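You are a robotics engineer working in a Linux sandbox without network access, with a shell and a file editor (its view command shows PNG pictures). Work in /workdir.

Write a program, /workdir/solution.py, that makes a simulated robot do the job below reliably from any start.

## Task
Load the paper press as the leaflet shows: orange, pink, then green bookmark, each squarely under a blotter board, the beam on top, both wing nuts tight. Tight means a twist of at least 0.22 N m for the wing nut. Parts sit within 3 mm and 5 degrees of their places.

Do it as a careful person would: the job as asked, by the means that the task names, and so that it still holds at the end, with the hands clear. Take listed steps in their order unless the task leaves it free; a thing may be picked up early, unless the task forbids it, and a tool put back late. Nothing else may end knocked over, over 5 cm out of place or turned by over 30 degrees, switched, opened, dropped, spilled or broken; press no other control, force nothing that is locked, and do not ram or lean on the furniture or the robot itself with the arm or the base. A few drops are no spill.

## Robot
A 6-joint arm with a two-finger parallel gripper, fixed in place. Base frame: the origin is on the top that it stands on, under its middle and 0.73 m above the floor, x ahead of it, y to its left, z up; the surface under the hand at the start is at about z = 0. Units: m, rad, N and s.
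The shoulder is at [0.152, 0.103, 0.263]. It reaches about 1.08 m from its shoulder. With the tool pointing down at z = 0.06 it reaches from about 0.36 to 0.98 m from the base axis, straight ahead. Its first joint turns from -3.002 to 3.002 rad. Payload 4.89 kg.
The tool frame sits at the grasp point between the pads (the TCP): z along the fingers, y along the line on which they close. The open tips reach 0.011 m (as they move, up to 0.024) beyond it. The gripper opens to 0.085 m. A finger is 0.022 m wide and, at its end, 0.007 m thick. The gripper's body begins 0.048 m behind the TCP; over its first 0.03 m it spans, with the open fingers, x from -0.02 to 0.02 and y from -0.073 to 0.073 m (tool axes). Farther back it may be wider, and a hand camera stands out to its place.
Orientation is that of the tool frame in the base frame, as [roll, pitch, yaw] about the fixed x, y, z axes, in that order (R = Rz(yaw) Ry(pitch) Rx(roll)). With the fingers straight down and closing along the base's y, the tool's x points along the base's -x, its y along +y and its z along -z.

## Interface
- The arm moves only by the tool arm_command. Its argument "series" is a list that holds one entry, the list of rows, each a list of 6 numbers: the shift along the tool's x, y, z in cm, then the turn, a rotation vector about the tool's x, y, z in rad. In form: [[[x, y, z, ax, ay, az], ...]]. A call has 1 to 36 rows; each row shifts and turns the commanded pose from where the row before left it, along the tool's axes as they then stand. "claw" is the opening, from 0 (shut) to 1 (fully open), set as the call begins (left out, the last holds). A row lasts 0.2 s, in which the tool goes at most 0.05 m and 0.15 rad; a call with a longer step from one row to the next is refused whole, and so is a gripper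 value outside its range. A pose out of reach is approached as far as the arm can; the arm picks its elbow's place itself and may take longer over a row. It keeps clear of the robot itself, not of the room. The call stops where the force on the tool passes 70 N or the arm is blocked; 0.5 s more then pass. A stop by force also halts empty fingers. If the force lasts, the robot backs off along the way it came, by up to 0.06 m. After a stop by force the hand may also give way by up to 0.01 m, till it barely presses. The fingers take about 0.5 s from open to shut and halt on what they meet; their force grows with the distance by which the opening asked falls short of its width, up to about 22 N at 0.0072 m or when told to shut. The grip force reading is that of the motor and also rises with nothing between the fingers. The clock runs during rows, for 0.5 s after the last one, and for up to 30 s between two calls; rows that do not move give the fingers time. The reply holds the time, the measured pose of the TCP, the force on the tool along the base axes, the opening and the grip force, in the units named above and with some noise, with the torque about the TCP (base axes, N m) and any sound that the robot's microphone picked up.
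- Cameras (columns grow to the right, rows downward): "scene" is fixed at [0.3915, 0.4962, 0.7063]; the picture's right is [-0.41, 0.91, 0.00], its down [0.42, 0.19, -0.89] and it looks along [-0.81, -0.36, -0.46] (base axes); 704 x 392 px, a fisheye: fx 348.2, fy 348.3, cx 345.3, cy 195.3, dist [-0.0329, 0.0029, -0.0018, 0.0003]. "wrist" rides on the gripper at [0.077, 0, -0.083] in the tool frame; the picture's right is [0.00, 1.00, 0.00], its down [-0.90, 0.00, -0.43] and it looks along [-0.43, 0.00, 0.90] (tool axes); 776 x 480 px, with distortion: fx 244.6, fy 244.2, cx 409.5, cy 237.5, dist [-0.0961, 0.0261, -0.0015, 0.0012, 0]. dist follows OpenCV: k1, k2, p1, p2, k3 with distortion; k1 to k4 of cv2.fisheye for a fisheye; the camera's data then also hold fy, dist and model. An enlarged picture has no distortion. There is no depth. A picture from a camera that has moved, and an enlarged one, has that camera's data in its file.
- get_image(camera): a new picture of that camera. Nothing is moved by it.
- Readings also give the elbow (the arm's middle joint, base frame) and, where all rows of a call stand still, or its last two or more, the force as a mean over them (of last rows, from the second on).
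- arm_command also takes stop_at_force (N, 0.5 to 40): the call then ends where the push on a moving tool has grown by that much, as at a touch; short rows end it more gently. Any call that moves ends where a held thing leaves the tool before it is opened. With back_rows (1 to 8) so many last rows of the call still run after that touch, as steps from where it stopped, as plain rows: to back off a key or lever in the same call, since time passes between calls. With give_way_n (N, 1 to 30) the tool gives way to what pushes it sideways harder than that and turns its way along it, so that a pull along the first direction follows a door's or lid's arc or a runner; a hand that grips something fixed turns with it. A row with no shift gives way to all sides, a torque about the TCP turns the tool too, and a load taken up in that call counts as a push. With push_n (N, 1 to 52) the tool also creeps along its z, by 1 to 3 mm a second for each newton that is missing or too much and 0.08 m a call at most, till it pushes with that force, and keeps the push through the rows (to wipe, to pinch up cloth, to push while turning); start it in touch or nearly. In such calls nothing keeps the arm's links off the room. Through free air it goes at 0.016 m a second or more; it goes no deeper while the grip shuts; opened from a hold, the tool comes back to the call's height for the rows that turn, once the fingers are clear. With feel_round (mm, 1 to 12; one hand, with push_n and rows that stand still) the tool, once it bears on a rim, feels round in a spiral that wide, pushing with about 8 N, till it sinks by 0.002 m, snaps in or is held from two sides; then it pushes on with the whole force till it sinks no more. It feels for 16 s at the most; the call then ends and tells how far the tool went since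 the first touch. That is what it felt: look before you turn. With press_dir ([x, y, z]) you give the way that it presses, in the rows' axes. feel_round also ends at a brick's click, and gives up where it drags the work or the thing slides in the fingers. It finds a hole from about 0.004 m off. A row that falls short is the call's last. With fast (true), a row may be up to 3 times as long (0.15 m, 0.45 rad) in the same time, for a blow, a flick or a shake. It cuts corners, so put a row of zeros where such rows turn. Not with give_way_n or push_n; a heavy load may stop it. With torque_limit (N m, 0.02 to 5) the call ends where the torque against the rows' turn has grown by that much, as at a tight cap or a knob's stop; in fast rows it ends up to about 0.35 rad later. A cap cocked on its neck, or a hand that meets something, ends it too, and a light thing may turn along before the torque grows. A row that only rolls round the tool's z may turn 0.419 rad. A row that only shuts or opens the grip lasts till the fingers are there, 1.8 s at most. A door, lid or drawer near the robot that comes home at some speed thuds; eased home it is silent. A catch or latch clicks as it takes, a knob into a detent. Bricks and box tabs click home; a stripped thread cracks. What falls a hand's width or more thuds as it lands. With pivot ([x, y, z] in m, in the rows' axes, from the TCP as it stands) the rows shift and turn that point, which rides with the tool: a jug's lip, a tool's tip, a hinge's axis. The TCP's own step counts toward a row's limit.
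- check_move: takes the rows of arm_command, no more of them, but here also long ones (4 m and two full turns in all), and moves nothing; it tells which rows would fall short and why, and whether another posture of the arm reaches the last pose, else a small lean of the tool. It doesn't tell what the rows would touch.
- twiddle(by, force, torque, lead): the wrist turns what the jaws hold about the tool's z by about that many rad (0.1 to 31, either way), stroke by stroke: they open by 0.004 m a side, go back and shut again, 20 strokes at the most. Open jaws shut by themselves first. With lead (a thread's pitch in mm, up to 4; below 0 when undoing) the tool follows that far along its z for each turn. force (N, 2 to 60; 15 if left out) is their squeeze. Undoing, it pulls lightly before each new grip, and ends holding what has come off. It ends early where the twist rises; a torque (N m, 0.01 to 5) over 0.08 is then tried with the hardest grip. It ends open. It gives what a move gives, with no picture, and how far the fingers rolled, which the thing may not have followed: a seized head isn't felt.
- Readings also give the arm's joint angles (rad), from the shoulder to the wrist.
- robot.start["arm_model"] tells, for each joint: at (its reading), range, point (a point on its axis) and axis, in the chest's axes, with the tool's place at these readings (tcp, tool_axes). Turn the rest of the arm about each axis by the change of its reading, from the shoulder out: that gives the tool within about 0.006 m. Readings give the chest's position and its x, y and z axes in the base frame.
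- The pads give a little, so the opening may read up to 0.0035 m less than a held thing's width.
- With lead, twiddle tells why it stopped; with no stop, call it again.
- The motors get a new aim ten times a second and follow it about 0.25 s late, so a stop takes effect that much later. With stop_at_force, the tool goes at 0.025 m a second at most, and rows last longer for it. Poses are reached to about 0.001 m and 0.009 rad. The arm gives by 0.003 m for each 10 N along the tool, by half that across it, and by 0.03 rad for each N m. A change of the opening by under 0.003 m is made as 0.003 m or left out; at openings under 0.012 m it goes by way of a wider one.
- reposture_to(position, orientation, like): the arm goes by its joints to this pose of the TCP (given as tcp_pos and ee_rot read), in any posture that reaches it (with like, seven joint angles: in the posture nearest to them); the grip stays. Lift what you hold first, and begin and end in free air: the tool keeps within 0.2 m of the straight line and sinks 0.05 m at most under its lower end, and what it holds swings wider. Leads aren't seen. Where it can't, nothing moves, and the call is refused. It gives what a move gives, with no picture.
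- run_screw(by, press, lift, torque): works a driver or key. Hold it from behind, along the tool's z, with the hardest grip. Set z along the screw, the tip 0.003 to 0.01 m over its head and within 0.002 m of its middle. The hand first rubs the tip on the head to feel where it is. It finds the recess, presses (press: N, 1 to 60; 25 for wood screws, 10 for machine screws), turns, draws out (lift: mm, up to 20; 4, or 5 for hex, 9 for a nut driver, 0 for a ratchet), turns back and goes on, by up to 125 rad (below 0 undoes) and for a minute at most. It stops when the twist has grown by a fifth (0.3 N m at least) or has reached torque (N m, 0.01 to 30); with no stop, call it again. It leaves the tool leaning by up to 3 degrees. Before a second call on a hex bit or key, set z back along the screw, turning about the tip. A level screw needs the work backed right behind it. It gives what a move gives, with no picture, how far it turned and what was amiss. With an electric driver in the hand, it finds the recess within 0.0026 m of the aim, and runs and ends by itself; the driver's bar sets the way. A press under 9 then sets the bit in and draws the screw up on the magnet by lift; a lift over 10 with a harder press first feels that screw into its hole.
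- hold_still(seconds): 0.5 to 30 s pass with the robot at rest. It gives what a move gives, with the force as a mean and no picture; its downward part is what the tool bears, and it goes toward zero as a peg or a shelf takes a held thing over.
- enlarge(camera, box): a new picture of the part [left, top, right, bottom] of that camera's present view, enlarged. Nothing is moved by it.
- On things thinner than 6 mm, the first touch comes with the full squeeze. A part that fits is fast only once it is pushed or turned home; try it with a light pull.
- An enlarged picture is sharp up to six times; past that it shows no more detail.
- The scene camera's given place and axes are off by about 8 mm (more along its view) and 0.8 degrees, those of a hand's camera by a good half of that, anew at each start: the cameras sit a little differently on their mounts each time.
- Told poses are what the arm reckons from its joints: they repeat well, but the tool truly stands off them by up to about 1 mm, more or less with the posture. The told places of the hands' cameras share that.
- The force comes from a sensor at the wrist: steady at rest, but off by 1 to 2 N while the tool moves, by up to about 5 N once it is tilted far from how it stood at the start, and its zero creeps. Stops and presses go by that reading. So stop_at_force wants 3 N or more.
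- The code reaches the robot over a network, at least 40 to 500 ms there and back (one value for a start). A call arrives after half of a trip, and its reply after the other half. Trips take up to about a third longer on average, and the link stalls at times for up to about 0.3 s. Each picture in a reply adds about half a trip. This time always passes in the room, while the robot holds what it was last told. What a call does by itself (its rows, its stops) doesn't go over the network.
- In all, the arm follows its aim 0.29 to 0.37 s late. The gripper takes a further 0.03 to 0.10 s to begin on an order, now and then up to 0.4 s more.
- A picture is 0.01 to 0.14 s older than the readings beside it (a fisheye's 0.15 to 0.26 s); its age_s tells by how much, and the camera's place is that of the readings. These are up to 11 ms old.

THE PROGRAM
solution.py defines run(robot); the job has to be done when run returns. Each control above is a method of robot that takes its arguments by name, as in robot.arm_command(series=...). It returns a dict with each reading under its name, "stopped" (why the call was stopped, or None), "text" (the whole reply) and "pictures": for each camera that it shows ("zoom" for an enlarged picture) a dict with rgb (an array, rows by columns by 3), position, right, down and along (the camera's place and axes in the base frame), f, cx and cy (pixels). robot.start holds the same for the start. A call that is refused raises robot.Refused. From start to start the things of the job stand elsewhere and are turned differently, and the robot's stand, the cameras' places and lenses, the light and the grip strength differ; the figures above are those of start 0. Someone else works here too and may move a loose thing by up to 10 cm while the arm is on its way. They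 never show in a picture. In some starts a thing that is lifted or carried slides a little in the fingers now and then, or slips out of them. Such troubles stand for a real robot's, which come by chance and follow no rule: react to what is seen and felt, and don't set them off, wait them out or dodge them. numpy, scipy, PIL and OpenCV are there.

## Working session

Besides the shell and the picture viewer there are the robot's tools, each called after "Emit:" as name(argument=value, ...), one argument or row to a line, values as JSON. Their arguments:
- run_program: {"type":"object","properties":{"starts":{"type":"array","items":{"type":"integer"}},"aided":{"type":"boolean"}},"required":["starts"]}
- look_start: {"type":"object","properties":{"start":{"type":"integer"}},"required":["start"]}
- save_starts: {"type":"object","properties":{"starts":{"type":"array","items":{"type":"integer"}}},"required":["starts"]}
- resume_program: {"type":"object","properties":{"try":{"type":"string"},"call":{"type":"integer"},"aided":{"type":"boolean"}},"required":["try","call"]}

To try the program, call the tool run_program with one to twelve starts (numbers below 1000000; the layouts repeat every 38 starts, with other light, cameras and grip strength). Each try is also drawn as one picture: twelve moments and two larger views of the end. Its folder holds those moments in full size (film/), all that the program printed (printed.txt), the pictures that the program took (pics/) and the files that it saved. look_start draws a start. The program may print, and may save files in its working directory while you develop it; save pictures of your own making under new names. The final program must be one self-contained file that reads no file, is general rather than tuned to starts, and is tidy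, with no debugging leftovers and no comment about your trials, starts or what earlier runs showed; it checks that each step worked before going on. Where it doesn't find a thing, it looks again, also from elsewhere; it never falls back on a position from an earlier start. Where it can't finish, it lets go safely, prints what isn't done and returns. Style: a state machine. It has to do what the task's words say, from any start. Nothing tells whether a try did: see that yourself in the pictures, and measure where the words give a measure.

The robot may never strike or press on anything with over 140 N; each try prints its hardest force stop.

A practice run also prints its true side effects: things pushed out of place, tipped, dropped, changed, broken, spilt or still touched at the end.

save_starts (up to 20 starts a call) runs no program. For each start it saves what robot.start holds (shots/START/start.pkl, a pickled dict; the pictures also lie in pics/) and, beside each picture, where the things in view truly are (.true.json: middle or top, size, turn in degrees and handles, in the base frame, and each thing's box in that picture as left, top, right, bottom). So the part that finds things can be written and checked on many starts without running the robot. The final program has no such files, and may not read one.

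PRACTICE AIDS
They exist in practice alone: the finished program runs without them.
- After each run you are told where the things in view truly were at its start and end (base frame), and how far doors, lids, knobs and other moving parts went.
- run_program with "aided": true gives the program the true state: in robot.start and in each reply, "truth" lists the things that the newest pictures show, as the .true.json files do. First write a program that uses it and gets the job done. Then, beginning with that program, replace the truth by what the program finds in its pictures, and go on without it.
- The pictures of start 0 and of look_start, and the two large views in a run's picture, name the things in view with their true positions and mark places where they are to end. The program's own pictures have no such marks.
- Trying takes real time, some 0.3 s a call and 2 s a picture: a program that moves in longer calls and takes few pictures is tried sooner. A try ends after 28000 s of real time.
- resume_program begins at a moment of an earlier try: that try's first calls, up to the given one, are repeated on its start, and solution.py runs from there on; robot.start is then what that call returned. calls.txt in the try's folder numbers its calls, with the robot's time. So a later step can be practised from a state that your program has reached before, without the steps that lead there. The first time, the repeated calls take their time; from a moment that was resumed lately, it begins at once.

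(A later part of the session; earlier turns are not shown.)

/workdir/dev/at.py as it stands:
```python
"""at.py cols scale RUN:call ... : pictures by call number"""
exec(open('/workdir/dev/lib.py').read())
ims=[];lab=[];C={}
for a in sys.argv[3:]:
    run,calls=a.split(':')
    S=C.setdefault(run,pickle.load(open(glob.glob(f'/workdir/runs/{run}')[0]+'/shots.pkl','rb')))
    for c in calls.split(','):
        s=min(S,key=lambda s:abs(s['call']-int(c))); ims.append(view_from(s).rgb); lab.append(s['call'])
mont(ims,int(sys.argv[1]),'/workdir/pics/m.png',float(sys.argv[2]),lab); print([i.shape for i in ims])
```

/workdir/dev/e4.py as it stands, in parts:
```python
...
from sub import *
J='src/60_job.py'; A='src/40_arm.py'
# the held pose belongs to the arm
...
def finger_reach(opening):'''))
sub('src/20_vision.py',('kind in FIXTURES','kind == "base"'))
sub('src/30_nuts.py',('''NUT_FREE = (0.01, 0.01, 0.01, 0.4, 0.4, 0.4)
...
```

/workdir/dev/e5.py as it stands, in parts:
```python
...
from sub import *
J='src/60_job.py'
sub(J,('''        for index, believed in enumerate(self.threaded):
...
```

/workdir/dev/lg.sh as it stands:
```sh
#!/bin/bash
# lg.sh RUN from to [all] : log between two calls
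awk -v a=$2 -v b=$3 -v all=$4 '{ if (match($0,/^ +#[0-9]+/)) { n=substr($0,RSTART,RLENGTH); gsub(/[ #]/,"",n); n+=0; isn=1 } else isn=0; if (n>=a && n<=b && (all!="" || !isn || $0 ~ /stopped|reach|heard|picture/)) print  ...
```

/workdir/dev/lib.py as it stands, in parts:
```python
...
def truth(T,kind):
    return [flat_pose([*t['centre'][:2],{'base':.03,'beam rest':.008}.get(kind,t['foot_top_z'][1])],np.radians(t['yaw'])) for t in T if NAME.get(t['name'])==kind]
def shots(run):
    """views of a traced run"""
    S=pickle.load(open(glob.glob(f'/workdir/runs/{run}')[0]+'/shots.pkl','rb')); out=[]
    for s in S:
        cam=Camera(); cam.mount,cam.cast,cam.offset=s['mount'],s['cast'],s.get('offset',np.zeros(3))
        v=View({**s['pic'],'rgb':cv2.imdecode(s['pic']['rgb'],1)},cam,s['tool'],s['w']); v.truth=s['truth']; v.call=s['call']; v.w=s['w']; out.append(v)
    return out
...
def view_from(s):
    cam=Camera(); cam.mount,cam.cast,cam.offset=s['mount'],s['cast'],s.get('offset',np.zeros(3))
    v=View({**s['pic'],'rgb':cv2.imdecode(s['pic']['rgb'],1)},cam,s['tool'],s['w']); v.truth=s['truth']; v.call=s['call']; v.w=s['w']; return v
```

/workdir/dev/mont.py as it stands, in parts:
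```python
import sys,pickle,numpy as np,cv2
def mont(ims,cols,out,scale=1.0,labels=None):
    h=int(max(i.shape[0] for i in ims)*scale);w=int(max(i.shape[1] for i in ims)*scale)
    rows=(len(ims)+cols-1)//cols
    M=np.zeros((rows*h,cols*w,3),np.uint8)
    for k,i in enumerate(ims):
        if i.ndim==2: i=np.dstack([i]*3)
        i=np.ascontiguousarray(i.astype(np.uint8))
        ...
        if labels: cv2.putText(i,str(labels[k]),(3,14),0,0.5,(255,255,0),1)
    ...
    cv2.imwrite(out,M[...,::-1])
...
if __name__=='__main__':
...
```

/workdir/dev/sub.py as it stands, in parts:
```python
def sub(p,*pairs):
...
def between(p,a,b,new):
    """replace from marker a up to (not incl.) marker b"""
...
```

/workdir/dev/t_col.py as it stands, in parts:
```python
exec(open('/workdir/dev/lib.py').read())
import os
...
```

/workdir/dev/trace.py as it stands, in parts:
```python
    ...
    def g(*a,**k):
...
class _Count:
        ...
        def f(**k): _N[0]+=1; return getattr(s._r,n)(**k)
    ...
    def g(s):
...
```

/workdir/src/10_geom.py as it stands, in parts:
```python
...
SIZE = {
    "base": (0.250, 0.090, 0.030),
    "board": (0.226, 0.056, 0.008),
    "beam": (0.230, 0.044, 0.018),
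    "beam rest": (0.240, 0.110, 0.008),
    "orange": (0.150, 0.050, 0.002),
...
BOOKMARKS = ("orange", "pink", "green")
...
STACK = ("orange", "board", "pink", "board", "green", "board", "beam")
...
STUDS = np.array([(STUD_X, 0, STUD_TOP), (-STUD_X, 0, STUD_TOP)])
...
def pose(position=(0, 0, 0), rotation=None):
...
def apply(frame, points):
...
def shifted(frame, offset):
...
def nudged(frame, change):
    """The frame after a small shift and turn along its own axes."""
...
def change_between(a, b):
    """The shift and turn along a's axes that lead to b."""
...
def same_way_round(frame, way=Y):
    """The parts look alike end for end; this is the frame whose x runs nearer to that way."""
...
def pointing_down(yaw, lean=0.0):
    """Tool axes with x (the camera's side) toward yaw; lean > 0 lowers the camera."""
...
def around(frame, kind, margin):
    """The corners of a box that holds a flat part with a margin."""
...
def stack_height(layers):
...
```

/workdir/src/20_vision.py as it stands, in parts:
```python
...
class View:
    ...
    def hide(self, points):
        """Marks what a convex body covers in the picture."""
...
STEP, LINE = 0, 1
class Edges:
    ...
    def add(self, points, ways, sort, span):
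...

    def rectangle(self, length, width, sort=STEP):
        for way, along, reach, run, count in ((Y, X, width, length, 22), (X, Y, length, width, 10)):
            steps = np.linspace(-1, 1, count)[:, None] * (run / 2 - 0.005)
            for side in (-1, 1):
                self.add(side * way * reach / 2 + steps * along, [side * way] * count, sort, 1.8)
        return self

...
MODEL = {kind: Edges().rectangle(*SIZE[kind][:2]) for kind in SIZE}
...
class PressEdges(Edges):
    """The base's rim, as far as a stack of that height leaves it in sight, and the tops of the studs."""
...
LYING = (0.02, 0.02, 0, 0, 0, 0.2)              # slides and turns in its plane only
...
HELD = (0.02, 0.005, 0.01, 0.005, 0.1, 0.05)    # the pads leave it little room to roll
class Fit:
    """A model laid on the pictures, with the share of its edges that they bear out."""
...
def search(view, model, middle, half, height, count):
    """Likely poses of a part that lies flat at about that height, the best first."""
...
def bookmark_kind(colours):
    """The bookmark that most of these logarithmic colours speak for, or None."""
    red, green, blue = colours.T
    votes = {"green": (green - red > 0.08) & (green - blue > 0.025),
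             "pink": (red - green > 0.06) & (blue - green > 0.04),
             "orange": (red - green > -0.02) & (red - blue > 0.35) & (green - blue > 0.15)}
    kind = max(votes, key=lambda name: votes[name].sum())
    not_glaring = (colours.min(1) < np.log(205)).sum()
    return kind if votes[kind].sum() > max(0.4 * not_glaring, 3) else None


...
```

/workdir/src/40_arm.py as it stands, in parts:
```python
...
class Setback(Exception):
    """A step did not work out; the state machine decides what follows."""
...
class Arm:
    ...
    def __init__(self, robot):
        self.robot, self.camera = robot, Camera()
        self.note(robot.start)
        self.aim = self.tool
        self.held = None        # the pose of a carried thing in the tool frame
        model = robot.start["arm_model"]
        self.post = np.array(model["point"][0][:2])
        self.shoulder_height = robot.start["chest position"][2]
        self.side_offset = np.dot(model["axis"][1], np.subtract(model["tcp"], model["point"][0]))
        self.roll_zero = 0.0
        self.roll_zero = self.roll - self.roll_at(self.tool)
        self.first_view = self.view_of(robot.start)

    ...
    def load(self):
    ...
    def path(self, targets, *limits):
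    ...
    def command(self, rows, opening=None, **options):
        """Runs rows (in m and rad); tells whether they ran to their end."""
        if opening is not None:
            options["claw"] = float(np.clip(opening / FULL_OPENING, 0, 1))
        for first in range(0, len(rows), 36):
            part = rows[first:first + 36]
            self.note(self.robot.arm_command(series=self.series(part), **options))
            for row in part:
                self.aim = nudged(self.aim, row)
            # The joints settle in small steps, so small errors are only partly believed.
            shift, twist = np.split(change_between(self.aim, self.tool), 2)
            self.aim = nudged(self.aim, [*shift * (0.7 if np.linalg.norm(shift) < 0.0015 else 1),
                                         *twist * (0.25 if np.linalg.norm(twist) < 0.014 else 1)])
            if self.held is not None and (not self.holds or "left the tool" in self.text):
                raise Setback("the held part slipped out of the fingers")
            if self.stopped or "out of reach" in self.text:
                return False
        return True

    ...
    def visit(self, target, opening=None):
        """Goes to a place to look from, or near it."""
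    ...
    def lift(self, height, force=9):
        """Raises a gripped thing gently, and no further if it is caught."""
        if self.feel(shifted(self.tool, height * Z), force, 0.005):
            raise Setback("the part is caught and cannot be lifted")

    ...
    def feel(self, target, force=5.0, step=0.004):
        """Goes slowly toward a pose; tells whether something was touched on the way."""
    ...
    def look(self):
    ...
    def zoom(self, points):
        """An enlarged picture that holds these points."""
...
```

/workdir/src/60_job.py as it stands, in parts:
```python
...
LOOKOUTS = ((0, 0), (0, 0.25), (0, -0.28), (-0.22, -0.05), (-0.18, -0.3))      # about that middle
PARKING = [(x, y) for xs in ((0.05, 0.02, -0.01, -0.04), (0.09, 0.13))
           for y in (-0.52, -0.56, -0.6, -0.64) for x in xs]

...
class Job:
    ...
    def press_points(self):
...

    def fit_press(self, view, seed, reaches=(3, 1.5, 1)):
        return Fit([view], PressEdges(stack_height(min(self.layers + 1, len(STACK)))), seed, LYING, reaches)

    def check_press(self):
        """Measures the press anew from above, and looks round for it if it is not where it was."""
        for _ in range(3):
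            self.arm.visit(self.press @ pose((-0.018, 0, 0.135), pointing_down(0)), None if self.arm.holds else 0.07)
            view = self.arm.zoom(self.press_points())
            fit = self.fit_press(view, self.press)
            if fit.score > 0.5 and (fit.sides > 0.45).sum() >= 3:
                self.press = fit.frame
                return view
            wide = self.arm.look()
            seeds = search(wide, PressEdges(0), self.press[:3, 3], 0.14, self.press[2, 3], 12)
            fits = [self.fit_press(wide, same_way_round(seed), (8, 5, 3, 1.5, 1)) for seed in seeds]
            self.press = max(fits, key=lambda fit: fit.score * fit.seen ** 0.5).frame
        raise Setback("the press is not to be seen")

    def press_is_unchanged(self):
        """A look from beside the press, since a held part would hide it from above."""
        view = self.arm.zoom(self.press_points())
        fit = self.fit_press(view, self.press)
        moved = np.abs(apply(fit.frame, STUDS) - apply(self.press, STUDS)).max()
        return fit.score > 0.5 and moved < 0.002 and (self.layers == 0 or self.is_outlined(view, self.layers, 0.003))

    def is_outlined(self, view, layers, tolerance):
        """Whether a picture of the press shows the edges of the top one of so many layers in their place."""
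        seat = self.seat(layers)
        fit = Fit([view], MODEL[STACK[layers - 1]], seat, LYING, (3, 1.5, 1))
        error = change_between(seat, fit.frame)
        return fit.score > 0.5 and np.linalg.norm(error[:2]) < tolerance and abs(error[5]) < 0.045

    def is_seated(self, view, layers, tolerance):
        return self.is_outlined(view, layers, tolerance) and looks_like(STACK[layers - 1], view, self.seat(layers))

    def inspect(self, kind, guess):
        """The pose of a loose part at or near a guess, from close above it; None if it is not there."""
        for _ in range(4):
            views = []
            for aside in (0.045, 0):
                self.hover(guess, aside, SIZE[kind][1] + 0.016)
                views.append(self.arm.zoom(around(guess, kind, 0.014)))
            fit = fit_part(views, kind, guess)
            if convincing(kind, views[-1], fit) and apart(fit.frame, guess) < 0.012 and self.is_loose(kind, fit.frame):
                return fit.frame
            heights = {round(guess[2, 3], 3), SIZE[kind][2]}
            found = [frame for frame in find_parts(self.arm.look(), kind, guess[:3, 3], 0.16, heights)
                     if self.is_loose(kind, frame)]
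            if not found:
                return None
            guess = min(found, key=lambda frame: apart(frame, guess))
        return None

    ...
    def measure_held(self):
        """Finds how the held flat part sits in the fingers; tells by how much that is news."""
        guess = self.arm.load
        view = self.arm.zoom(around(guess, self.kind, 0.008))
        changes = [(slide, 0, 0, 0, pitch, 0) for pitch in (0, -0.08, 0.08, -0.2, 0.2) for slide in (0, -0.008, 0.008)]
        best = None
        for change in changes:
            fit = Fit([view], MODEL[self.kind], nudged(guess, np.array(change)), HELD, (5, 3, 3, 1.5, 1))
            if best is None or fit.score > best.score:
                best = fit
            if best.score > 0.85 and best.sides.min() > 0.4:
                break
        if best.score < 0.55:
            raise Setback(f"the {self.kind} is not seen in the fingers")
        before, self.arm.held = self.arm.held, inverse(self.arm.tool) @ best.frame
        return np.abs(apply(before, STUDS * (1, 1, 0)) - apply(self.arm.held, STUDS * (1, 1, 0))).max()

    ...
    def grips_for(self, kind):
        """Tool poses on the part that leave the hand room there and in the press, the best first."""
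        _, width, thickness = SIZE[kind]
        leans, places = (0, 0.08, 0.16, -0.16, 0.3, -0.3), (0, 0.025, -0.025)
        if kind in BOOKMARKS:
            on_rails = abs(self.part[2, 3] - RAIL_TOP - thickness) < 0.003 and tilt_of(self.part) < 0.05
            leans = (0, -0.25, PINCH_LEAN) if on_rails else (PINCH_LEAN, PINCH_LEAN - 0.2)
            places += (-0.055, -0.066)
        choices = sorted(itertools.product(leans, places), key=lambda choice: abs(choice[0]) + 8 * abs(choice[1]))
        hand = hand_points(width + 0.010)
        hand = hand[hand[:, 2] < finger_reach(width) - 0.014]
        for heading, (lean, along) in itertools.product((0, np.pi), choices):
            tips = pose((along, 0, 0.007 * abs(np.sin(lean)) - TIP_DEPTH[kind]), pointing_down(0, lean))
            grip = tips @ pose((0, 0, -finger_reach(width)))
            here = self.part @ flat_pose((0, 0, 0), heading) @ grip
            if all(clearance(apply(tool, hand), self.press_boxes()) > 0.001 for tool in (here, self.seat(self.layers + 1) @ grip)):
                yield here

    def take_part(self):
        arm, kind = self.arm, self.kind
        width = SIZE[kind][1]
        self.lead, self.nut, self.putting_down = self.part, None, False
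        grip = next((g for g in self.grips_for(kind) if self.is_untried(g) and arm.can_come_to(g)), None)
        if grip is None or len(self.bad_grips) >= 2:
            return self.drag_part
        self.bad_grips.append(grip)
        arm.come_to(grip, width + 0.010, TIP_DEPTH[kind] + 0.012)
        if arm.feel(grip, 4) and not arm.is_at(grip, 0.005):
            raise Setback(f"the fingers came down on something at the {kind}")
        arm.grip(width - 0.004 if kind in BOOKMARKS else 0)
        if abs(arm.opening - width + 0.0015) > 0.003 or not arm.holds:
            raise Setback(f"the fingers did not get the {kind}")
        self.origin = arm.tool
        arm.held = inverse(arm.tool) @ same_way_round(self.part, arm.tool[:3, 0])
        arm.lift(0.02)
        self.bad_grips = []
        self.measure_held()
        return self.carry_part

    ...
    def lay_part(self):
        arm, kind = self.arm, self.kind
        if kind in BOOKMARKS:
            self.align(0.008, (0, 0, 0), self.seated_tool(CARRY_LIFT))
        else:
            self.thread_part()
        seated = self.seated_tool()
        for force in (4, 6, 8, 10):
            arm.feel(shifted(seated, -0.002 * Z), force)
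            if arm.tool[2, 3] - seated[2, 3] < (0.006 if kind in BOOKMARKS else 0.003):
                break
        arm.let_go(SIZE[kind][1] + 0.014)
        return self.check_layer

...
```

```bash
cd /workdir && dev/lg.sh 035_start0 70 135 a | cut -c1-170
```

```text
 #72 t124.0 (-11.1 -599.5 129.5|-0.1 0.1 0.1) w19.2 g21.0 F[ 0.3  0.2 -0.8] Tz0.010 q6 1.23 
 #73 t126.0 (-10.1 -599.6 38.2|-0.1 0.1 0.2) w19.2 g21.5 F[ 0.1  0.1 -0.6] Tz0.020 q6 1.23 
 #74 t128.4 (-10.2 -599.5 25.7|-0.1 0.1 0.2) w19.2 g21.1 F[-0.5  0.   0. ] Tz0.020 q6 1.23 stopped in row 9: FORCE
 #75 t129.3 (-10.1 -599.5 25.7|-0.1 0.1 0.2) w19.2 g21.9 F[-0.7  0.3 -0.3] Tz0.030 q6 1.23 
 #76 t130.9 (-9.6 -599.3 26.5|-0.1 -0.0 0.1) w35.6 g0.1 F[-0.1  0.2 -0.7] Tz0.010 q6 1.23
 #77 t132.6 (-9.8 -599.5 75.8|-0.1 -0.0 0.1) w35.6 g0.1 F[-0.6  0.1 -1.1] Tz0.040 q6 1.23 
 < park_nut find_nut  (0.1s)
== STATE find_nut at call 77
> find_nut
> inspect_nut [ -10. -600.    9.]
 #78 t136.4 (29.4 -660.5 133.4|0.1 -0.3 89.7) w85.2 g0.0 F[-0.1  0.5 -0.8] Tz0.000 q6 -0.25 
 #79 picture 23
 #80 t138.0 (-50.6 -660.2 133.7|-0.1 -0.3 89.7) w85.2 g0.1 F[ 0.2  0.1 -0.8] Tz-0.010 q6 -0.36 
 #81 picture 24
 #82 t139.7 (-24.2 -602.5 133.8|0.0 -0.2 89.7) w85.2 g0.0 F[-0.4  0.  -0.8] Tz-0.010 q6 -0.36 out of reach, approached as far as the arm can: row 3 (row 3: the arm would 
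 #83 picture 25
 < fit_nut Fit(-7.1 -608.8 8.4|-22.5 -117.2 -115.7) s0.80 seen1.00 [0.93 0.72 0.79]  (1.7s)
 < find_nut (-7.1 -608.8 8.4|-22.5 -117.2 -115.7)  (2.7s)
 < inspect_nut (-7.1 -608.8 8.4|-22.5 -117.2 -115.7)  (2.8s)
 < find_nut take_nut  (2.8s)
== STATE take_nut at call 83
> take_nut
 #85 t144.6 (-6.4 -590.3 123.9|-0.0 -0.1 88.7) w48.0 g0.1 F[ 0.   0.1 -0.8] Tz0.030 q6 -0.32 
 #86 t146.3 (-6.3 -590.4 45.3|0.1 -0.2 88.7) w48.0 g0.0 F[ 0.  -0.1 -0.3] Tz0.000 q6 -0.32 
 #87 t148.5 (-7.8 -590.4 23.5|-0.0 -0.1 88.7) w48.0 g0.1 F[-0.1  0.5 -0.6] Tz0.040 q6 -0.32 
 #88 t150.0 (-7.6 -590.3 23.7|-0.0 -0.1 88.7) w39.6 g10.2 F[ 0.   0.2 -0.9] Tz0.030 q6 -0.32
 #89 t151.6 (-7.3 -590.2 44.0|-0.1 -0.2 88.7) w39.6 g11.0 F[ 0.1  0.  -1.5] Tz0.010 q6 -0.32 
 #90 t152.6 (-7.1 -590.1 63.2|-0.0 -0.3 88.7) w0.0 g17.8 F[ 0.1  0.1 -0.9] Tz0.010 q6 -0.32 stopped in row 3: the held thing left the tool
 ! take_nut SETBACK the held part slipped out of the fingers
== STATE recover at call 90
> recover
> release
 #91 t154.3 (-7.0 -590.0 63.4|-0.0 -0.3 88.7) w52.0 g0.0 F[ 0.   0.3 -1.1] Tz0.010 q6 -0.32
 #92 t155.7 (-7.2 -589.9 103.6|-0.0 -0.3 88.7) w52.0 g0.0 F[ 0.1  0.2 -0.8] Tz-0.020 q6 -0.32 
 < release None  (0.0s)
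 < recover choose  (0.0s)
== STATE find_nut at call 92
> find_nut
 #93 t159.8 (330.7 -529.9 329.5|-35.8 -0.1 -176.3) w84.8 g0.0 F[ 0.   0.3 -0.4] Tz0.090 q6 -1.15 
 #94 picture 26
 < brass_spots [[  14. -648.   12.] [  54. -524.   12.] [ 300. -282.   12.]]  (0.1s)
 < brass_spots [[  32. -640.   42.] [  70. -524.   42.] [ 300. -298.   42.] [ 292. -252.   42.]]  (0.1s)
 < brass_seen [[  14. -648.   12.] [  54. -524.   12.] [ 300. -282.   12.]]  (0.2s)
> inspect_nut [  14. -648.   12.]
 #95 t164.3 (52.7 -707.8 137.1|-0.1 -0.1 89.9) w84.8 g0.0 F[ 0.3  0.2 -0.8] Tz0.000 q6 -0.20 
 #96 picture 27
 #97 t165.9 (-25.8 -708.0 136.5|-0.1 -0.1 89.9) w84.8 g0.0 F[ 0.2  0.4 -0.6] Tz0.000 q6 -0.31 
 #98 picture 28
 #99 t167.7 (13.9 -617.7 137.1|-0.1 0.1 90.0) w84.8 g0.1 F[ 0.  -0.2 -0.9] Tz0.000 q6 -0.29 
 #100 picture 29
 < fit_nut Fit(9.7 -640.8 8.0|85.6 -24.1 7.2) s0.78 seen1.00 [0.87 0.89 0.63]  (1.8s)
 < find_nut (9.7 -640.8 8.0|85.6 -24.1 7.2)  (2.7s)
 < inspect_nut (9.7 -640.8 8.0|85.6 -24.1 7.2)  (2.8s)
 < find_nut take_nut  (3.0s)
== STATE take_nut at call 100
> take_nut
 #102 t177.1 (6.5 -659.2 123.5|0.2 0.0 -92.0) w48.0 g0.0 F[-0.3  0.4 -0.6] Tz0.020 q6 2.89 
 #103 t178.7 (6.5 -659.2 45.2|0.2 0.0 -92.0) w48.0 g0.0 F[-0.2  0.3 -0.5] Tz0.020 q6 2.89 
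 #104 t180.8 (6.7 -659.4 24.4|0.2 0.0 -92.0) w48.0 g0.1 F[ 0.  -0.3 -0.6] Tz-0.010 q6 2.89 
 #105 t182.4 (6.7 -659.9 26.4|-0.1 0.1 -92.0) w36.8 g3.6 F[0.9 0.  3.4] Tz0.020 q6 2.89
 #106 t183.5 (6.2 -658.7 43.4|0.1 0.1 -92.0) w34.8 g0.0 F[ 0.   0.  -1.3] Tz0.030 q6 2.89 stopped in row 4: the held thing left the tool
 ! take_nut SETBACK the held part slipped out of the fingers
== STATE recover at call 106
> recover
> release
 #107 t185.3 (6.2 -658.9 43.6|0.2 0.0 -92.0) w52.0 g0.0 F[-0.1  0.  -1. ] Tz0.010 q6 2.89
 #108 t186.8 (6.3 -658.9 83.7|0.2 0.0 -92.0) w52.0 g0.0 F[-0.4  0.  -1.1] Tz0.010 q6 2.89 
 < release None  (0.0s)
 < recover choose  (0.0s)
== STATE find_nut at call 108
> find_nut
 #109 t194.8 (303.0 -540.5 314.7|28.7 -5.7 155.6) w84.8 g0.0 F[ 0.   0.3 -0.7] Tz0.040 q6 -0.84 
 #110 t196.3 (329.6 -530.2 330.7|35.6 -0.5 176.4) w84.8 g0.1 F[ 0.   0.1 -0.4] Tz0.060 q6 -1.15 
 #111 picture 30
 < brass_spots [[  12. -648.   12.] [  54. -524.   12.] [ 298. -280.   12.]]  (0.1s)
 < brass_spots [[  30. -640.   42.] [  70. -524.   42.] [ 300. -298.   42.]]  (0.1s)
 < brass_seen [[  12. -648.   12.] [  54. -524.   12.] [ 298. -280.   12.]]  (0.2s)
> inspect_nut [  12. -648.   12.]
 #112 t200.6 (52.4 -708.9 136.9|-0.1 0.1 90.1) w84.8 g0.1 F[-0.1  0.  -0.6] Tz0.000 q6 -0.20 
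 #113 picture 31
 #114 t202.2 (-27.7 -707.7 136.7|-0.1 0.1 90.1) w84.8 g0.1 F[ 0.4  0.2 -0.6] Tz0.020 q6 -0.31 
 #115 picture 32
 #116 t204.0 (12.4 -617.4 136.9|-0.1 0.2 90.1) w84.8 g0.0 F[-0.1 -0.4 -0.9] Tz0.010 q6 -0.30 
 #117 picture 33
 < fit_nut Fit(7.5 -641.7 7.4|85.6 -25.4 4.2) s0.77 seen1.00 [0.85 0.86 0.64]  (1.9s)
 < find_nut (7.5 -641.7 7.4|85.6 -25.4 4.2)  (2.6s)
 < inspect_nut (7.5 -641.7 7.4|85.6 -25.4 4.2)  (2.8s)
 < find_nut take_nut  (3.0s)
== STATE take_nut at call 117
> take_nut
 #119 t213.9 (3.5 -660.2 123.2|0.2 -0.2 -95.2) w48.0 g0.2 F[-0.3  0.2 -1.1] Tz0.010 q6 2.94 
 #120 t215.4 (3.6 -660.3 45.4|-0.2 0.2 -95.2) w48.0 g0.0 F[-0.1  0.1 -0.6] Tz0.040 q6 2.94 
 #121 t217.6 (3.6 -659.5 23.4|-0.2 0.2 -95.2) w48.0 g0.1 F[-0.3  0.1 -0.4] Tz0.010 q6 2.94 
 #122 t219.1 (3.6 -660.1 26.0|-0.3 0.2 -94.7) w36.8 g4.4 F[0.5 0.7 3.6] Tz0.020 q6 2.94
 #123 t220.3 (3.5 -659.8 43.0|-0.2 0.2 -94.7) w34.8 g0.1 F[-0.4  0.2 -0.9] Tz0.000 q6 2.94 stopped in row 4: the held thing left the tool
 ! take_nut SETBACK the held part slipped out of the fingers
== STATE recover at call 123
> recover
> release
 #124 t221.9 (3.7 -660.0 43.1|-0.2 0.2 -94.7) w52.0 g0.1 F[-0.6  0.3 -0.9] Tz0.010 q6 2.94
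 #125 t223.4 (3.9 -659.1 83.0|-0.2 0.2 -94.7) w52.0 g0.0 F[-0.2  0.1 -1.3] Tz-0.020 q6 2.94 
 < release None  (0.0s)
 < recover choose  (0.0s)
== STATE find_nut at call 125
> find_nut
 #126 t231.4 (295.2 -543.8 309.6|26.9 -6.8 149.1) w85.2 g0.2 F[-0.4  0.2 -0.4] Tz0.040 q6 -0.75 
 #127 t233.1 (329.7 -530.5 330.6|35.6 -0.3 176.4) w85.2 g0.1 F[-0.3  0.5 -0.3] Tz0.090 q6 -1.15 
 #128 picture 34
 < brass_spots [[  10. -650.   12.] [  54. -524.   12.] [ 296. -280.   12.]]  (0.1s)
 < brass_spots [[  30. -642.   42.] [  70. -524.   42.] [ 296. -296.   42.]]  (0.1s)
 < brass_seen [[  10. -650.   12.] [  54. -524.   12.] [ 296. -280.   12.]]  (0.2s)
> inspect_nut [  10. -650.   12.]
 #129 t237.4 (50.4 -710.2 136.7|-0.1 -0.1 90.1) w85.2 g0.1 F[-0.1  0.5 -0.4] Tz0.000 q6 -0.21 
 #130 picture 35
 #131 t239.0 (-30.7 -709.7 136.5|-0.1 -0.1 90.1) w84.8 g0.2 F[ 0.2  0.2 -0.9] Tz-0.020 q6 -0.32 
 #132 picture 36
 #133 t240.8 (10.2 -619.9 136.8|-0.1 0.1 90.1) w85.2 g0.1 F[-0.4  0.  -0.4] Tz0.010 q6 -0.30 
 #134 picture 37
 < fit_nut Fit(5.2 -642.6 7.8|85.2 -29.0 3.4) s0.78 seen1.00 [0.77 0.97 0.61]  (2.0s)
 < find_nut (5.2 -642.6 7.8|85.2 -29.0 3.4)  (3.0s)
 < inspect_nut (5.2 -642.6 7.8|85.2 -29.0 3.4)  (3.1s)
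 < find_nut take_nut  (3.3s)
== STATE take_nut at call 134
> take_nut
```

```bash
cd /workdir && dev/lg.sh 035_start16 500 525 | cut -c1-170; python dev/at.py 2 1 035_start16:508,509,511,355
```

```text
 < reach_round None  (0.0s)
> turn_nut 1 3.8616 0.0600 0.7200
 #504 t955.5 (243.6 -526.7 106.2|-0.0 0.2 56.9) w27.6 g11.0 F[-0.1  1.  -0.2] Tz0.310 q6 0.67 stopped in row 15: the torque grew by the amount asked
 < turn_nut True (-97.0 0.0 46.9|0.0 0.0 -172.0) (0.0s)
 < tighten check_nuts  (0.0s)
== STATE check_nuts at call 504
> check_nuts
> leave_nut
 < leave_nut None  (0.0s)
 #508 picture 113
 #509 picture 114
 #511 picture 115
 < check_press View (244.2 -413.1 29.6|0.0 0.0 90.0) (1.0s)
> nut_on_stud 0
 #513 picture 116
 #515 picture 117
 #517 picture 118
 < nut_on_stud None  (1.5s)
> nut_on_stud 1
 #519 picture 119
 #521 picture 120
 #523 picture 121
 < nut_on_stud None  (1.6s)
 < check_nuts choose  (4.1s)
== STATE find_nut at call 523
> find_nut
 < brass_spots [[  52. -606.   12.] [  52. -526.   12.] [ 334. -252.   12.]]  (0.1s)
 < brass_spots [[  70. -600.   42.] [  68. -526.   42.]]  (0.1s)
 < brass_spots [[  96. -592.   90.] [  96. -526.   90.]]  (0.1s)
 < brass_seen [[  52. -606.   12.] [  52. -526.   12.] [ 334. -252.   12.]]  (0.2s)
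> inspect_nut [  52. -606.   12.]
 #525 picture 122
[(481, 776, 3), (480, 776, 3), (481, 776, 3), (481, 776, 3)]
```

View /workdir/pics/m.png

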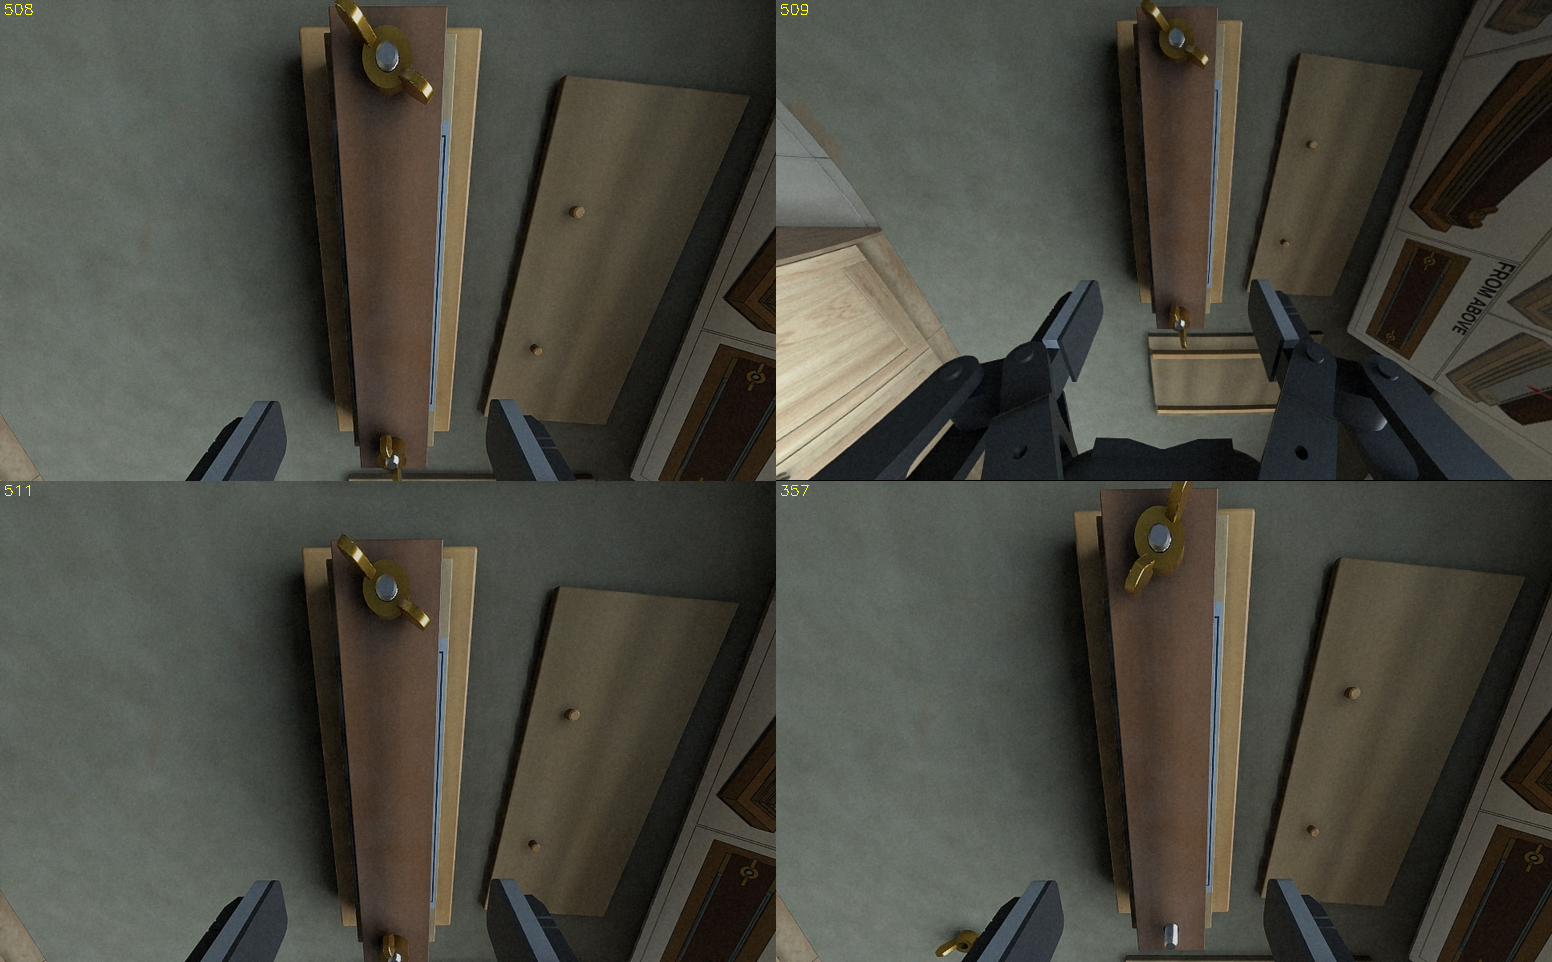

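```bash
cd /workdir && cp -r src dev/src_v3 && cat > dev/e6.py <<'EOF'
import sys; sys.path.insert(0,'/workdir/dev')
from sub import *
sub('src/20_vision.py',
('''"green": (green - red > 0.08) & (green - blue > 0.025),''','''"green": (green - red > 0.06) & (2 * green - red - blue > 0.1),'''),
('''    def rectangle(self, length, width, sort=STEP):
''','''    def rectangle(self, length, width, sort=STEP, z=0.0):
'''),
('''self.add(side * way * reach / 2 + steps * along, [side * way] * count, sort, 1.8)''','''self.add(side * way * reach / 2 + steps * along + z * Z, [side * way] * count, sort, 1.8)'''),
)
sub('src/40_arm.py',
('''        self.held = None        # the pose of a carried thing in the tool frame
''','''        self.held = None        # the pose of a carried thing in the tool frame
        self.lost = None        # where a thing was when it last slipped
'''),
('''                raise Setback("the held part slipped out of the fingers")
''','''                self.lost, self.held = self.load, None
                raise Setback("the held part slipped out of the fingers")
'''),
('''        if self.feel(shifted(self.tool, height * Z), force, 0.005):''','''        if self.feel(shifted(self.tool, height * Z), force + max(self.force[2], 0), 0.005):'''),
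)
between('src/60_job.py','    def fit_press(','    def is_seated(','''    def fit_press(self, view, seed, reaches=(3, 1.5, 1)):
        """A full stack hides much of the base, so the beam's rim then helps."""
        model = PressEdges(stack_height(min(self.layers + 1, len(STACK))))
        if self.stacked:
            model.rectangle(*SIZE["beam"][:2], z=model.height)
        return Fit([view], model, seed, LYING, reaches)

    def check_press(self):
        """Measures the press anew from above, and looks round for it if it is not where it was."""
        model, top = (MODEL["beam"], stack_height(len(STACK))) if self.stacked else (PressEdges(0), 0.0)
        for _ in range(3):
            self.arm.visit(self.press @ pose((-0.018, 0, 0.135), pointing_down(0)), 0.07)
            view = self.arm.zoom(self.press_points())
            fit = self.fit_press(view, self.press)
            if fit.score > 0.5 and (fit.sides > 0.45).sum() >= 3 + 2 * self.stacked:
                self.press = Fit([view], PressEdges(top), fit.frame, LYING, (1, 1)).frame if self.stacked else fit.frame
                return view
            wide = self.arm.look()
            seeds = search(wide, model, self.press[:3, 3], 0.14, self.press[2, 3] + top, 12)
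            fits = [self.fit_press(wide, same_way_round(shifted(seed, -top * Z)), (8, 5, 3, 1.5, 1)) for seed in seeds]
            self.press = max(fits, key=lambda fit: fit.score * fit.seen ** 0.5).frame
        raise Setback("the press is not to be seen")

    def press_is_unchanged(self):
        """A look from beside the press, since a held part would hide it from above."""
        view = self.arm.zoom(self.press_points())
        view.hide(around(self.arm.load, self.kind, 0.002))
        return self.is_outlined(view, self.layers, 0.003)

    def is_outlined(self, view, layers, tolerance):
        """Whether a picture of the press shows the edges of the top one of so many layers in their place."""
        seat = self.seat(layers)
        fit = Fit([view], MODEL[("base", *STACK)[layers]], seat, LYING, (3, 1.5, 1))
        error = change_between(seat, fit.frame)
        return fit.score > 0.5 and np.linalg.norm(error[:2]) < tolerance and abs(error[5]) < 0.045

''')
sub('src/60_job.py',
('''PARKING = [(x, y) for xs in ((0.05, 0.02, -0.01, -0.04), (0.09, 0.13))
           for y in (-0.52, -0.56, -0.6, -0.64) for x in xs]''','''PARKING = list(itertools.product((0.05, 0.08, 0.11, 0.14, 0.02), (-0.52, -0.6, -0.68, -0.56, -0.64, -0.72)))'''),
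('''            for aside in (0.045, 0):''','''            for aside in (0.018, -0.018) if kind == "beam" else (0.045, 0):     # the beam's side looks like its top'''),
('''        best = None
        for change in changes:
            fit = Fit([view], MODEL[self.kind], nudged(guess, np.array(change)), HELD, (5, 3, 3, 1.5, 1))
            if best is None or fit.score > best.score:
                best = fit
            if best.score > 0.85 and best.sides.min() > 0.4:
                break
''','''        best = Fit([view], MODEL[self.kind], guess, HELD, (1.5, 1))
        for change in changes:
            if best.score > 0.85 and best.sides.min() > 0.4:
                break
            fit = Fit([view], MODEL[self.kind], nudged(guess, np.array(change)), HELD, (5, 3, 3, 1.5, 1))
            best = fit if fit.score > best.score + 0.02 else best
'''),
('''            places += (-0.055, -0.066)''','''            places += (-0.066,)'''),
)
EOF
python dev/e6.py; cat dev/t_col.py; cat dev/t_side.py; cat dev/t_top.py
```

```text
exec(open('/workdir/dev/lib.py').read())
import os
seen=set(); D=[]
for f in sorted(glob.glob('/workdir/runs/0[123]*/states.pkl'),reverse=True):
    d=os.path.dirname(f); st=int(d.split('start')[1])
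    if st in seen: continue
    S=pickle.load(open(d+'/shots.pkl','rb'))
    if len(S)<20 or S[10]['truth'] is None: continue
    seen.add(st); rows={}
    for s in S[8:110]:
        if s['truth'] is None or s['pic'].get('dist') is not None: continue
        v=None
        for kind in ('orange','pink','green','board','beam'):
            for fr in truth(s['truth'],kind):
                if kind=='board' and fr[2,3]>0.03: continue
                if kind in BOOKMARKS and fr[2,3]>0.02: continue
                if apart(fr,s['tool'])>0.06 or s['tool'][2,3]<0.1: continue
                v=v or view_from(s)
                c=face_colours(v,fr,np.linspace(-0.068,0.068,15),np.linspace(-0.018,0.018,5))
                if len(c)>50: rows.setdefault(kind,[]).append(c)
    cast=S[10]['cast']
    print(st,d[-12:],'cast r-g %.2f b-g %.2f'%(cast[0]-cast[1],cast[2]-cast[1]))
    for k,cs in rows.items():
        c=np.vstack(cs); q=lambda x:np.percentile(x,[20,50,80])
        print('    %-7s r-g'%k,q(c[:,0]-c[:,1]),'b-g',q(c[:,2]-c[:,1]),'min',np.round(q(np.exp(c.min(1))-8)))
exec(open('/workdir/dev/lib.py').read())
ims=[]
for run,idx,layers in (('033_start1',37,1),('033_start1',75,5),('033_start0',93,5),('033_start14',69,1),('033_start14',122,5)):
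    v=shots(run)[idx]; S=[s for s in pickle.load(open(f'/workdir/runs/{run}/states.pkl','rb')) if s[0]<=v.call][-1]; press=S[2][2]['press']
    kind=STACK[layers-1]; seat=press@pose((0,0,stack_height(layers)))
    f=Fit([v],MODEL[kind],seat,LYING,(3,1.5,1)); print(kind,f.score,f.sides,looks_like(kind,v,f.frame),change_between(seat,f.frame)*1e3)
    ims.append(draw(v,[f]))
mont(ims,3,'/workdir/pics/m.png',.55,range(5))
exec(open('/workdir/dev/lib.py').read())
D=pickle.load(open('/workdir/dev/nutset.pkl','rb'))
def top_model(ro=.0085,ri=.0042,y=.0017):
    m=Edges(); a=np.radians([35,50,65,80,100,115,130,145]); 
    for side in (-1,1):
        rays=np.stack([np.cos(a),side*np.sin(a),0*a],1)
        m.add(ro*rays+HUB_H*Z,rays,STEP,.4)
    a=np.arange(14)*np.pi/7; rays=np.stack([np.cos(a),np.sin(a),0*a],1); m.add(ri*rays+HUB_H*Z,-rays,STEP,.3)
    ridge=np.array([(12.5,21.5),(14,22),(15.5,22),(17,22),(18.5,21.4)])*MM
    for end in (-1,1):
        for side in (-1,1): m.add([(end*x,side*y,z) for x,z in ridge],[side*Y]*5,STEP,.5)
    return m
M=top_model(); ims=[];lab=[]
for i,d in enumerate(D):
    t=d['truth']; V=[view_from(s) for s in d['shots']]; place=d['place']
    close=[c for c in (NutView(v,place) for v in V) if c.valid]
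    if len(close)<2: print(i,'invalid'); continue
    p=place+robust_solve(lambda x: np.concatenate([c.view.project(place+x)-c.centre for c in close]),[.03]*3,1e4)
    G=[flat_pose(p-Z*.012,yaw) for yaw in np.radians(np.arange(0,180,7.5))]
    g=max(G,key=lambda g:sum(c.overlap(g,True) for c in close))
    f=Fit(V,M,g,(.01,.01,.01,0,0,.2),(3,2,1.5,1,.7)); ov=np.mean([c.overlap(f.frame) for c in close])
    c=apply(f.frame,(0,0,.011))
    print(i,t['tilt'],'s%.2f'%f.score,f.sides,'ov%.2f'%ov,*(((c-t['centre'])*1e3,'%.1f'%wrap(np.degrees(yaw_of(f.frame))-t['yaw'],180),'seed',(g[:3,3]-f.frame[:3,3])*1e3) if t['tilt']<5 else ()))
    if t['tilt']<5:
        im=draw(V[0],[f]); cc=V[0].project(c); r=int(V[0].focal[0]*.026/.22); ims.append(cv2.resize(cv2.getRectSubPix(im,(2*r,2*r),tuple(map(float,cc))),(210,210))); lab.append(i)
mont(ims[:24],6,'/workdir/pics/m.png',1,lab)
```

```bash
cd /workdir && cat > dev/replay.py <<'EOF'
exec(open('/workdir/dev/lib.py').read())
import re,os
def thaw(o):
    if isinstance(o,tuple) and len(o)==3 and isinstance(o[0],str) and o[0]=='OBJ':
        x=object.__new__(globals()[o[1]]); x.__dict__.update({k:thaw(v) for k,v in o[2].items()}); return x
    return o
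def states(pat,name):
    """(run, call, job, shots taken during that state)"""
    for d in sorted(glob.glob('/workdir/runs/%s*'%pat)):
        if not os.path.exists(d+'/states.pkl'): continue
        S=pickle.load(open(d+'/states.pkl','rb')); P=pickle.load(open(d+'/shots.pkl','rb'))
        for i,(c,n,o) in enumerate(S):
            if n==name:
                end=S[i+1][0] if i+1<len(S) else 1e9
                yield d.split('/')[-1],c,thaw(o),[s for s in P if c<s['call']<=end]
EOF
cat > dev/t_v.py <<'EOF'
exec(open('/workdir/dev/replay.py').read())
print('check_press stacked')
for run,c,J,P in states('035','check_nuts'):
    if c>760 and '16' in run or not P: continue
    v=view_from(P[0]); T=truth(v.truth,'base')
    if not T: continue
    T=same_way_round(T[0]); f=J.fit_press(v,J.press); g=Fit([v],PressEdges(.048),f.frame,LYING,(1,1))
    e=lambda fr: np.round((apply(fr,STUDS)-apply(T,STUDS))[:,:2].ravel()*1e3,1)
    print(run,c,'s%.2f'%f.score,(f.sides>.45).sum(),'before',e(J.press),'beam',e(f.frame),'plain',e(g.frame))
print('press_is_unchanged')
for run,c,J,P in states('035','carry_part'):
    if not P or J.reviewed: continue
    v=view_from(P[0]); v.hide(around(v.tool@J.arm.held,J.kind,.002))
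    seat=J.seat(J.layers); f=Fit([v],MODEL[("base",*STACK)[J.layers]],seat,LYING,(3,1.5,1))
    print(run,c,J.layers,J.is_outlined(v,J.layers,.003),'s%.2f seen %.2f'%(f.score,f.seen),change_between(seat,f.frame)[[0,1,5]]*1e3)
print('check_layer')
for run,c,J,P in states('035','check_layer'):
    v=view_from(P[-1]); J.press=J.fit_press(v,J.press).frame
    if J.kind in BOOKMARKS or not J.is_seated(v,J.layers+1,.002): print(run,c,J.kind,J.is_seated(v,J.layers+1,.002))
EOF
python dev/t_v.py
```

```text
check_press stacked
035_start0 741 s0.89 8 before [ 1.   0.4 -0.4  0.4] beam [1.7 0.9 0.1 0.9] plain [1.4 1.4 0.1 1.3]
035_start0 831 s0.80 8 before [ 0.9  0.8 -0.4  0.7] beam [1.7 0.7 0.2 0.6] plain [1.4 1.2 0.  1.1]
035_start0 879 s0.74 5 before [1.4 1.2 0.  1.1] beam [1.9 0.4 0.3 0.3] plain [1.4 1.4 0.2 1.3]
035_start11 477 s0.57 6 before [0.2 0.3 0.  0.3] beam [-0.2  0.5 -0.3  0.5] plain [-0.4  0.9 -0.5  0.9]
035_start11 568 s0.54 6 before [ 0.   0.6 -0.2  0.6] beam [0.1 0.4 0.2 0.4] plain [-0.3  0.9 -0.   0.9]
035_start11 616 s0.51 5 before [-0.3  0.9 -0.3  0.9] beam [-0.3  0.2 -0.5  0.2] plain [-0.6  0.8 -0.5  0.8]
035_start16 353 s0.58 6 before [-0.1 -0.1 -0.4 -0.1] beam [-0.9 -0.6 -0.1 -0.6] plain [-0.5 -0.2 -0.3 -0.2]
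035_start16 443 s0.59 5 before [ 0.1  0.8 -0.1  0.8] beam [-0.8 -0.  -0.6 -0. ] plain [-0.5  0.4 -0.8  0.4]
035_start16 504 s0.57 6 before [0.5 0.4 0.1 0.4] beam [ 0.7 -0.1  0.1 -0.1] plain [0.8 0.4 0.  0.4]
035_start16 559 s0.48 5 before [ 0.2 16.9  0.2 16.9] beam [ 0.7 17.2  0.3 17.2] plain [ 0.1 17.2 -0.3 17.2]
035_start16 591 s0.54 5 before [ 0.5 16.  -0.5 16. ] beam [ 0.3 16.7  0.2 16.7] plain [ 0.2 16.3 -0.4 16.3]
035_start16 623 s0.44 4 before [ 0.1 15.3 -0.5 15.3] beam [-0.3 15.5  0.2 15.5] plain [-0.7 15.6  0.1 15.6]
035_start16 655 s0.45 3 before [-0.6 14.6 -0.6 14.6] beam [-0.9 14.9  0.5 14.9] plain [-1.3 15.4  0.2 15.4]
035_start16 687 s0.54 5 before [-0.2 13.2  0.6 13.2] beam [-0.  13.2  1.3 13.2] plain [-0.4 14.1  1.4 14.1]
035_start16 719 s0.47 3 before [-0.6 10.2  0.7 10.2] beam [-1.4 10.   1.2 10. ] plain [-2.2 10.4  1.1 10.4]
035_start16 758 s0.50 4 before [-1.9  9.4  0.4  9.4] beam [-1.5 10.3  1.3 10.3] plain [-2.  10.2  1.3 10.2]
035_start28 546 s0.87 7 before [-0.2 -0.4 -0.2 -0.4] beam [ 0.3 -1.5  0.5 -1.5] plain [ 0.3 -0.5  0.5 -0.5]
035_start28 637 s0.77 6 before [-0.1  0.6  0.2  0.6] beam [ 0.1 -0.9  0.3 -0.9] plain [0.1 0.2 0.2 0.2]
035_start28 696 s0.74 6 before [0.1 0.2 0.2 0.2] beam [ 0.4 -0.3  0.4 -0.3] plain [ 0.4 -0.2  0.2 -0.2]
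press_is_unchanged
035_start0 484 0 True s0.99 seen 0.67 [-0.11  0.1  -2.06]
035_start0 529 1 True s1.00 seen 0.70 [-0.22 -0.54 -3.67]
035_start0 555 2 True s0.80 seen 0.65 [-0.11 -0.11  2.45]
035_start0 577 3 True s1.00 seen 0.72 [-0.36  0.1   0.29]
035_start0 602 4 True s0.97 seen 0.66 [-0.2  -0.56  0.89]
035_start0 631 5 True s0.85 seen 0.72 [ 0.32 -0.7   4.58]
035_start0 655 6 True s0.70 seen 0.66 [-0.62 -0.22  0.75]
035_start11 118 0 True s1.00 seen 0.59 [ 0.1   0.55 -2.04]
035_start11 143 1 True s0.98 seen 0.69 [ 0.35 -0.78 -3.27]
035_start11 168 2 True s0.86 seen 0.63 [-0.3   0.37  1.73]
035_start11 199 3 True s1.00 seen 0.69 [0.34 0.19 3.04]
035_start11 236 4 True s0.98 seen 0.71 [ 0.01 -0.62 -0.82]
035_start11 266 5 True s1.00 seen 0.69 [-0.1  -1.31  3.53]
035_start11 290 6 True s0.66 seen 0.69 [ 0.01 -0.4   5.4 ]
035_start11 370 6 True s0.66 seen 0.69 [-0.24 -0.23  6.57]
035_start12 80 0 True s0.99 seen 0.59 [ 0.24 -0.24  0.86]
035_start12 102 1 True s0.95 seen 0.69 [ 0.88 -0.74  0.36]
035_start12 126 2 True s0.86 seen 0.65 [ 0.57 -0.29 -0.24]
035_start12 154 3 True s1.00 seen 0.69 [-0.17  0.22 -2.04]
035_start12 201 4 True s0.97 seen 0.71 [-0.5  -0.59  6.11]
035_start16 96 0 True s0.84 seen 0.60 [-0.45 -0.09 -4.39]
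035_start16 120 1 True s1.00 seen 0.72 [0.36 0.17 0.67]
035_start16 147 2 True s0.79 seen 0.66 [-0.14 -0.07 -3.58]
035_start16 175 3 True s1.00 seen 0.72 [-0.18  0.61 -0.39]
035_start16 204 4 True s0.88 seen 0.66 [ 0.26  0.19 -2.1 ]
035_start16 234 5 True s1.00 seen 0.72 [ 0.52 -0.13  3.15]
035_start16 262 6 True s0.68 seen 0.64 [-0.71 -0.38 -5.05]
035_start28 209 0 True s0.74 seen 0.66 [-0.08  0.47  0.3 ]
035_start28 239 1 True s1.00 seen 0.69 [-0.53  0.28  1.88]
035_start28 287 2 True s0.77 seen 0.62 [-0.91  0.43  6.51]
035_start28 320 3 True s1.00 seen 0.70 [ 0.1   0.54 -1.12]
035_start28 360 4 True s0.87 seen 0.57 [-0.72  0.76  2.76]
035_start28 434 5 True s0.96 seen 0.70 [-0.65  0.32  5.26]
035_start28 460 6 True s0.76 seen 0.69 [-0.62 -0.6  -1.9 ]
035_start4 94 0 True s0.88 seen 0.67 [-0.33  0.16 -2.49]
035_start4 124 1 True s1.00 seen 0.72 [-0.27  0.66 -0.99]
035_start4 149 2 True s0.80 seen 0.66 [-0.9  -0.27  1.87]
035_start4 176 3 True s1.00 seen 0.70 [-0.45 -0.23  5.06]
035_start4 202 4 True s0.98 seen 0.66 [-0.86  0.    0.35]
035_start4 232 5 True s1.00 seen 0.72 [-0.2  -0.49  2.64]
035_start4 259 6 True s0.70 seen 0.68 [-0.04 -0.16  3.  ]
check_layer
035_start0 493 orange True
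035_start0 564 pink True
035_start0 612 green True
035_start11 130 orange True
035_start11 180 pink True
035_start11 248 green True
035_start12 89 orange True
035_start12 136 pink True
035_start12 210 green True
035_start16 107 orange True
035_start16 157 pink True
035_start16 216 green True
035_start28 218 orange True
035_start28 296 pink True
035_start28 370 green True
035_start4 106 orange True
035_start4 158 pink True
035_start4 214 green True
```

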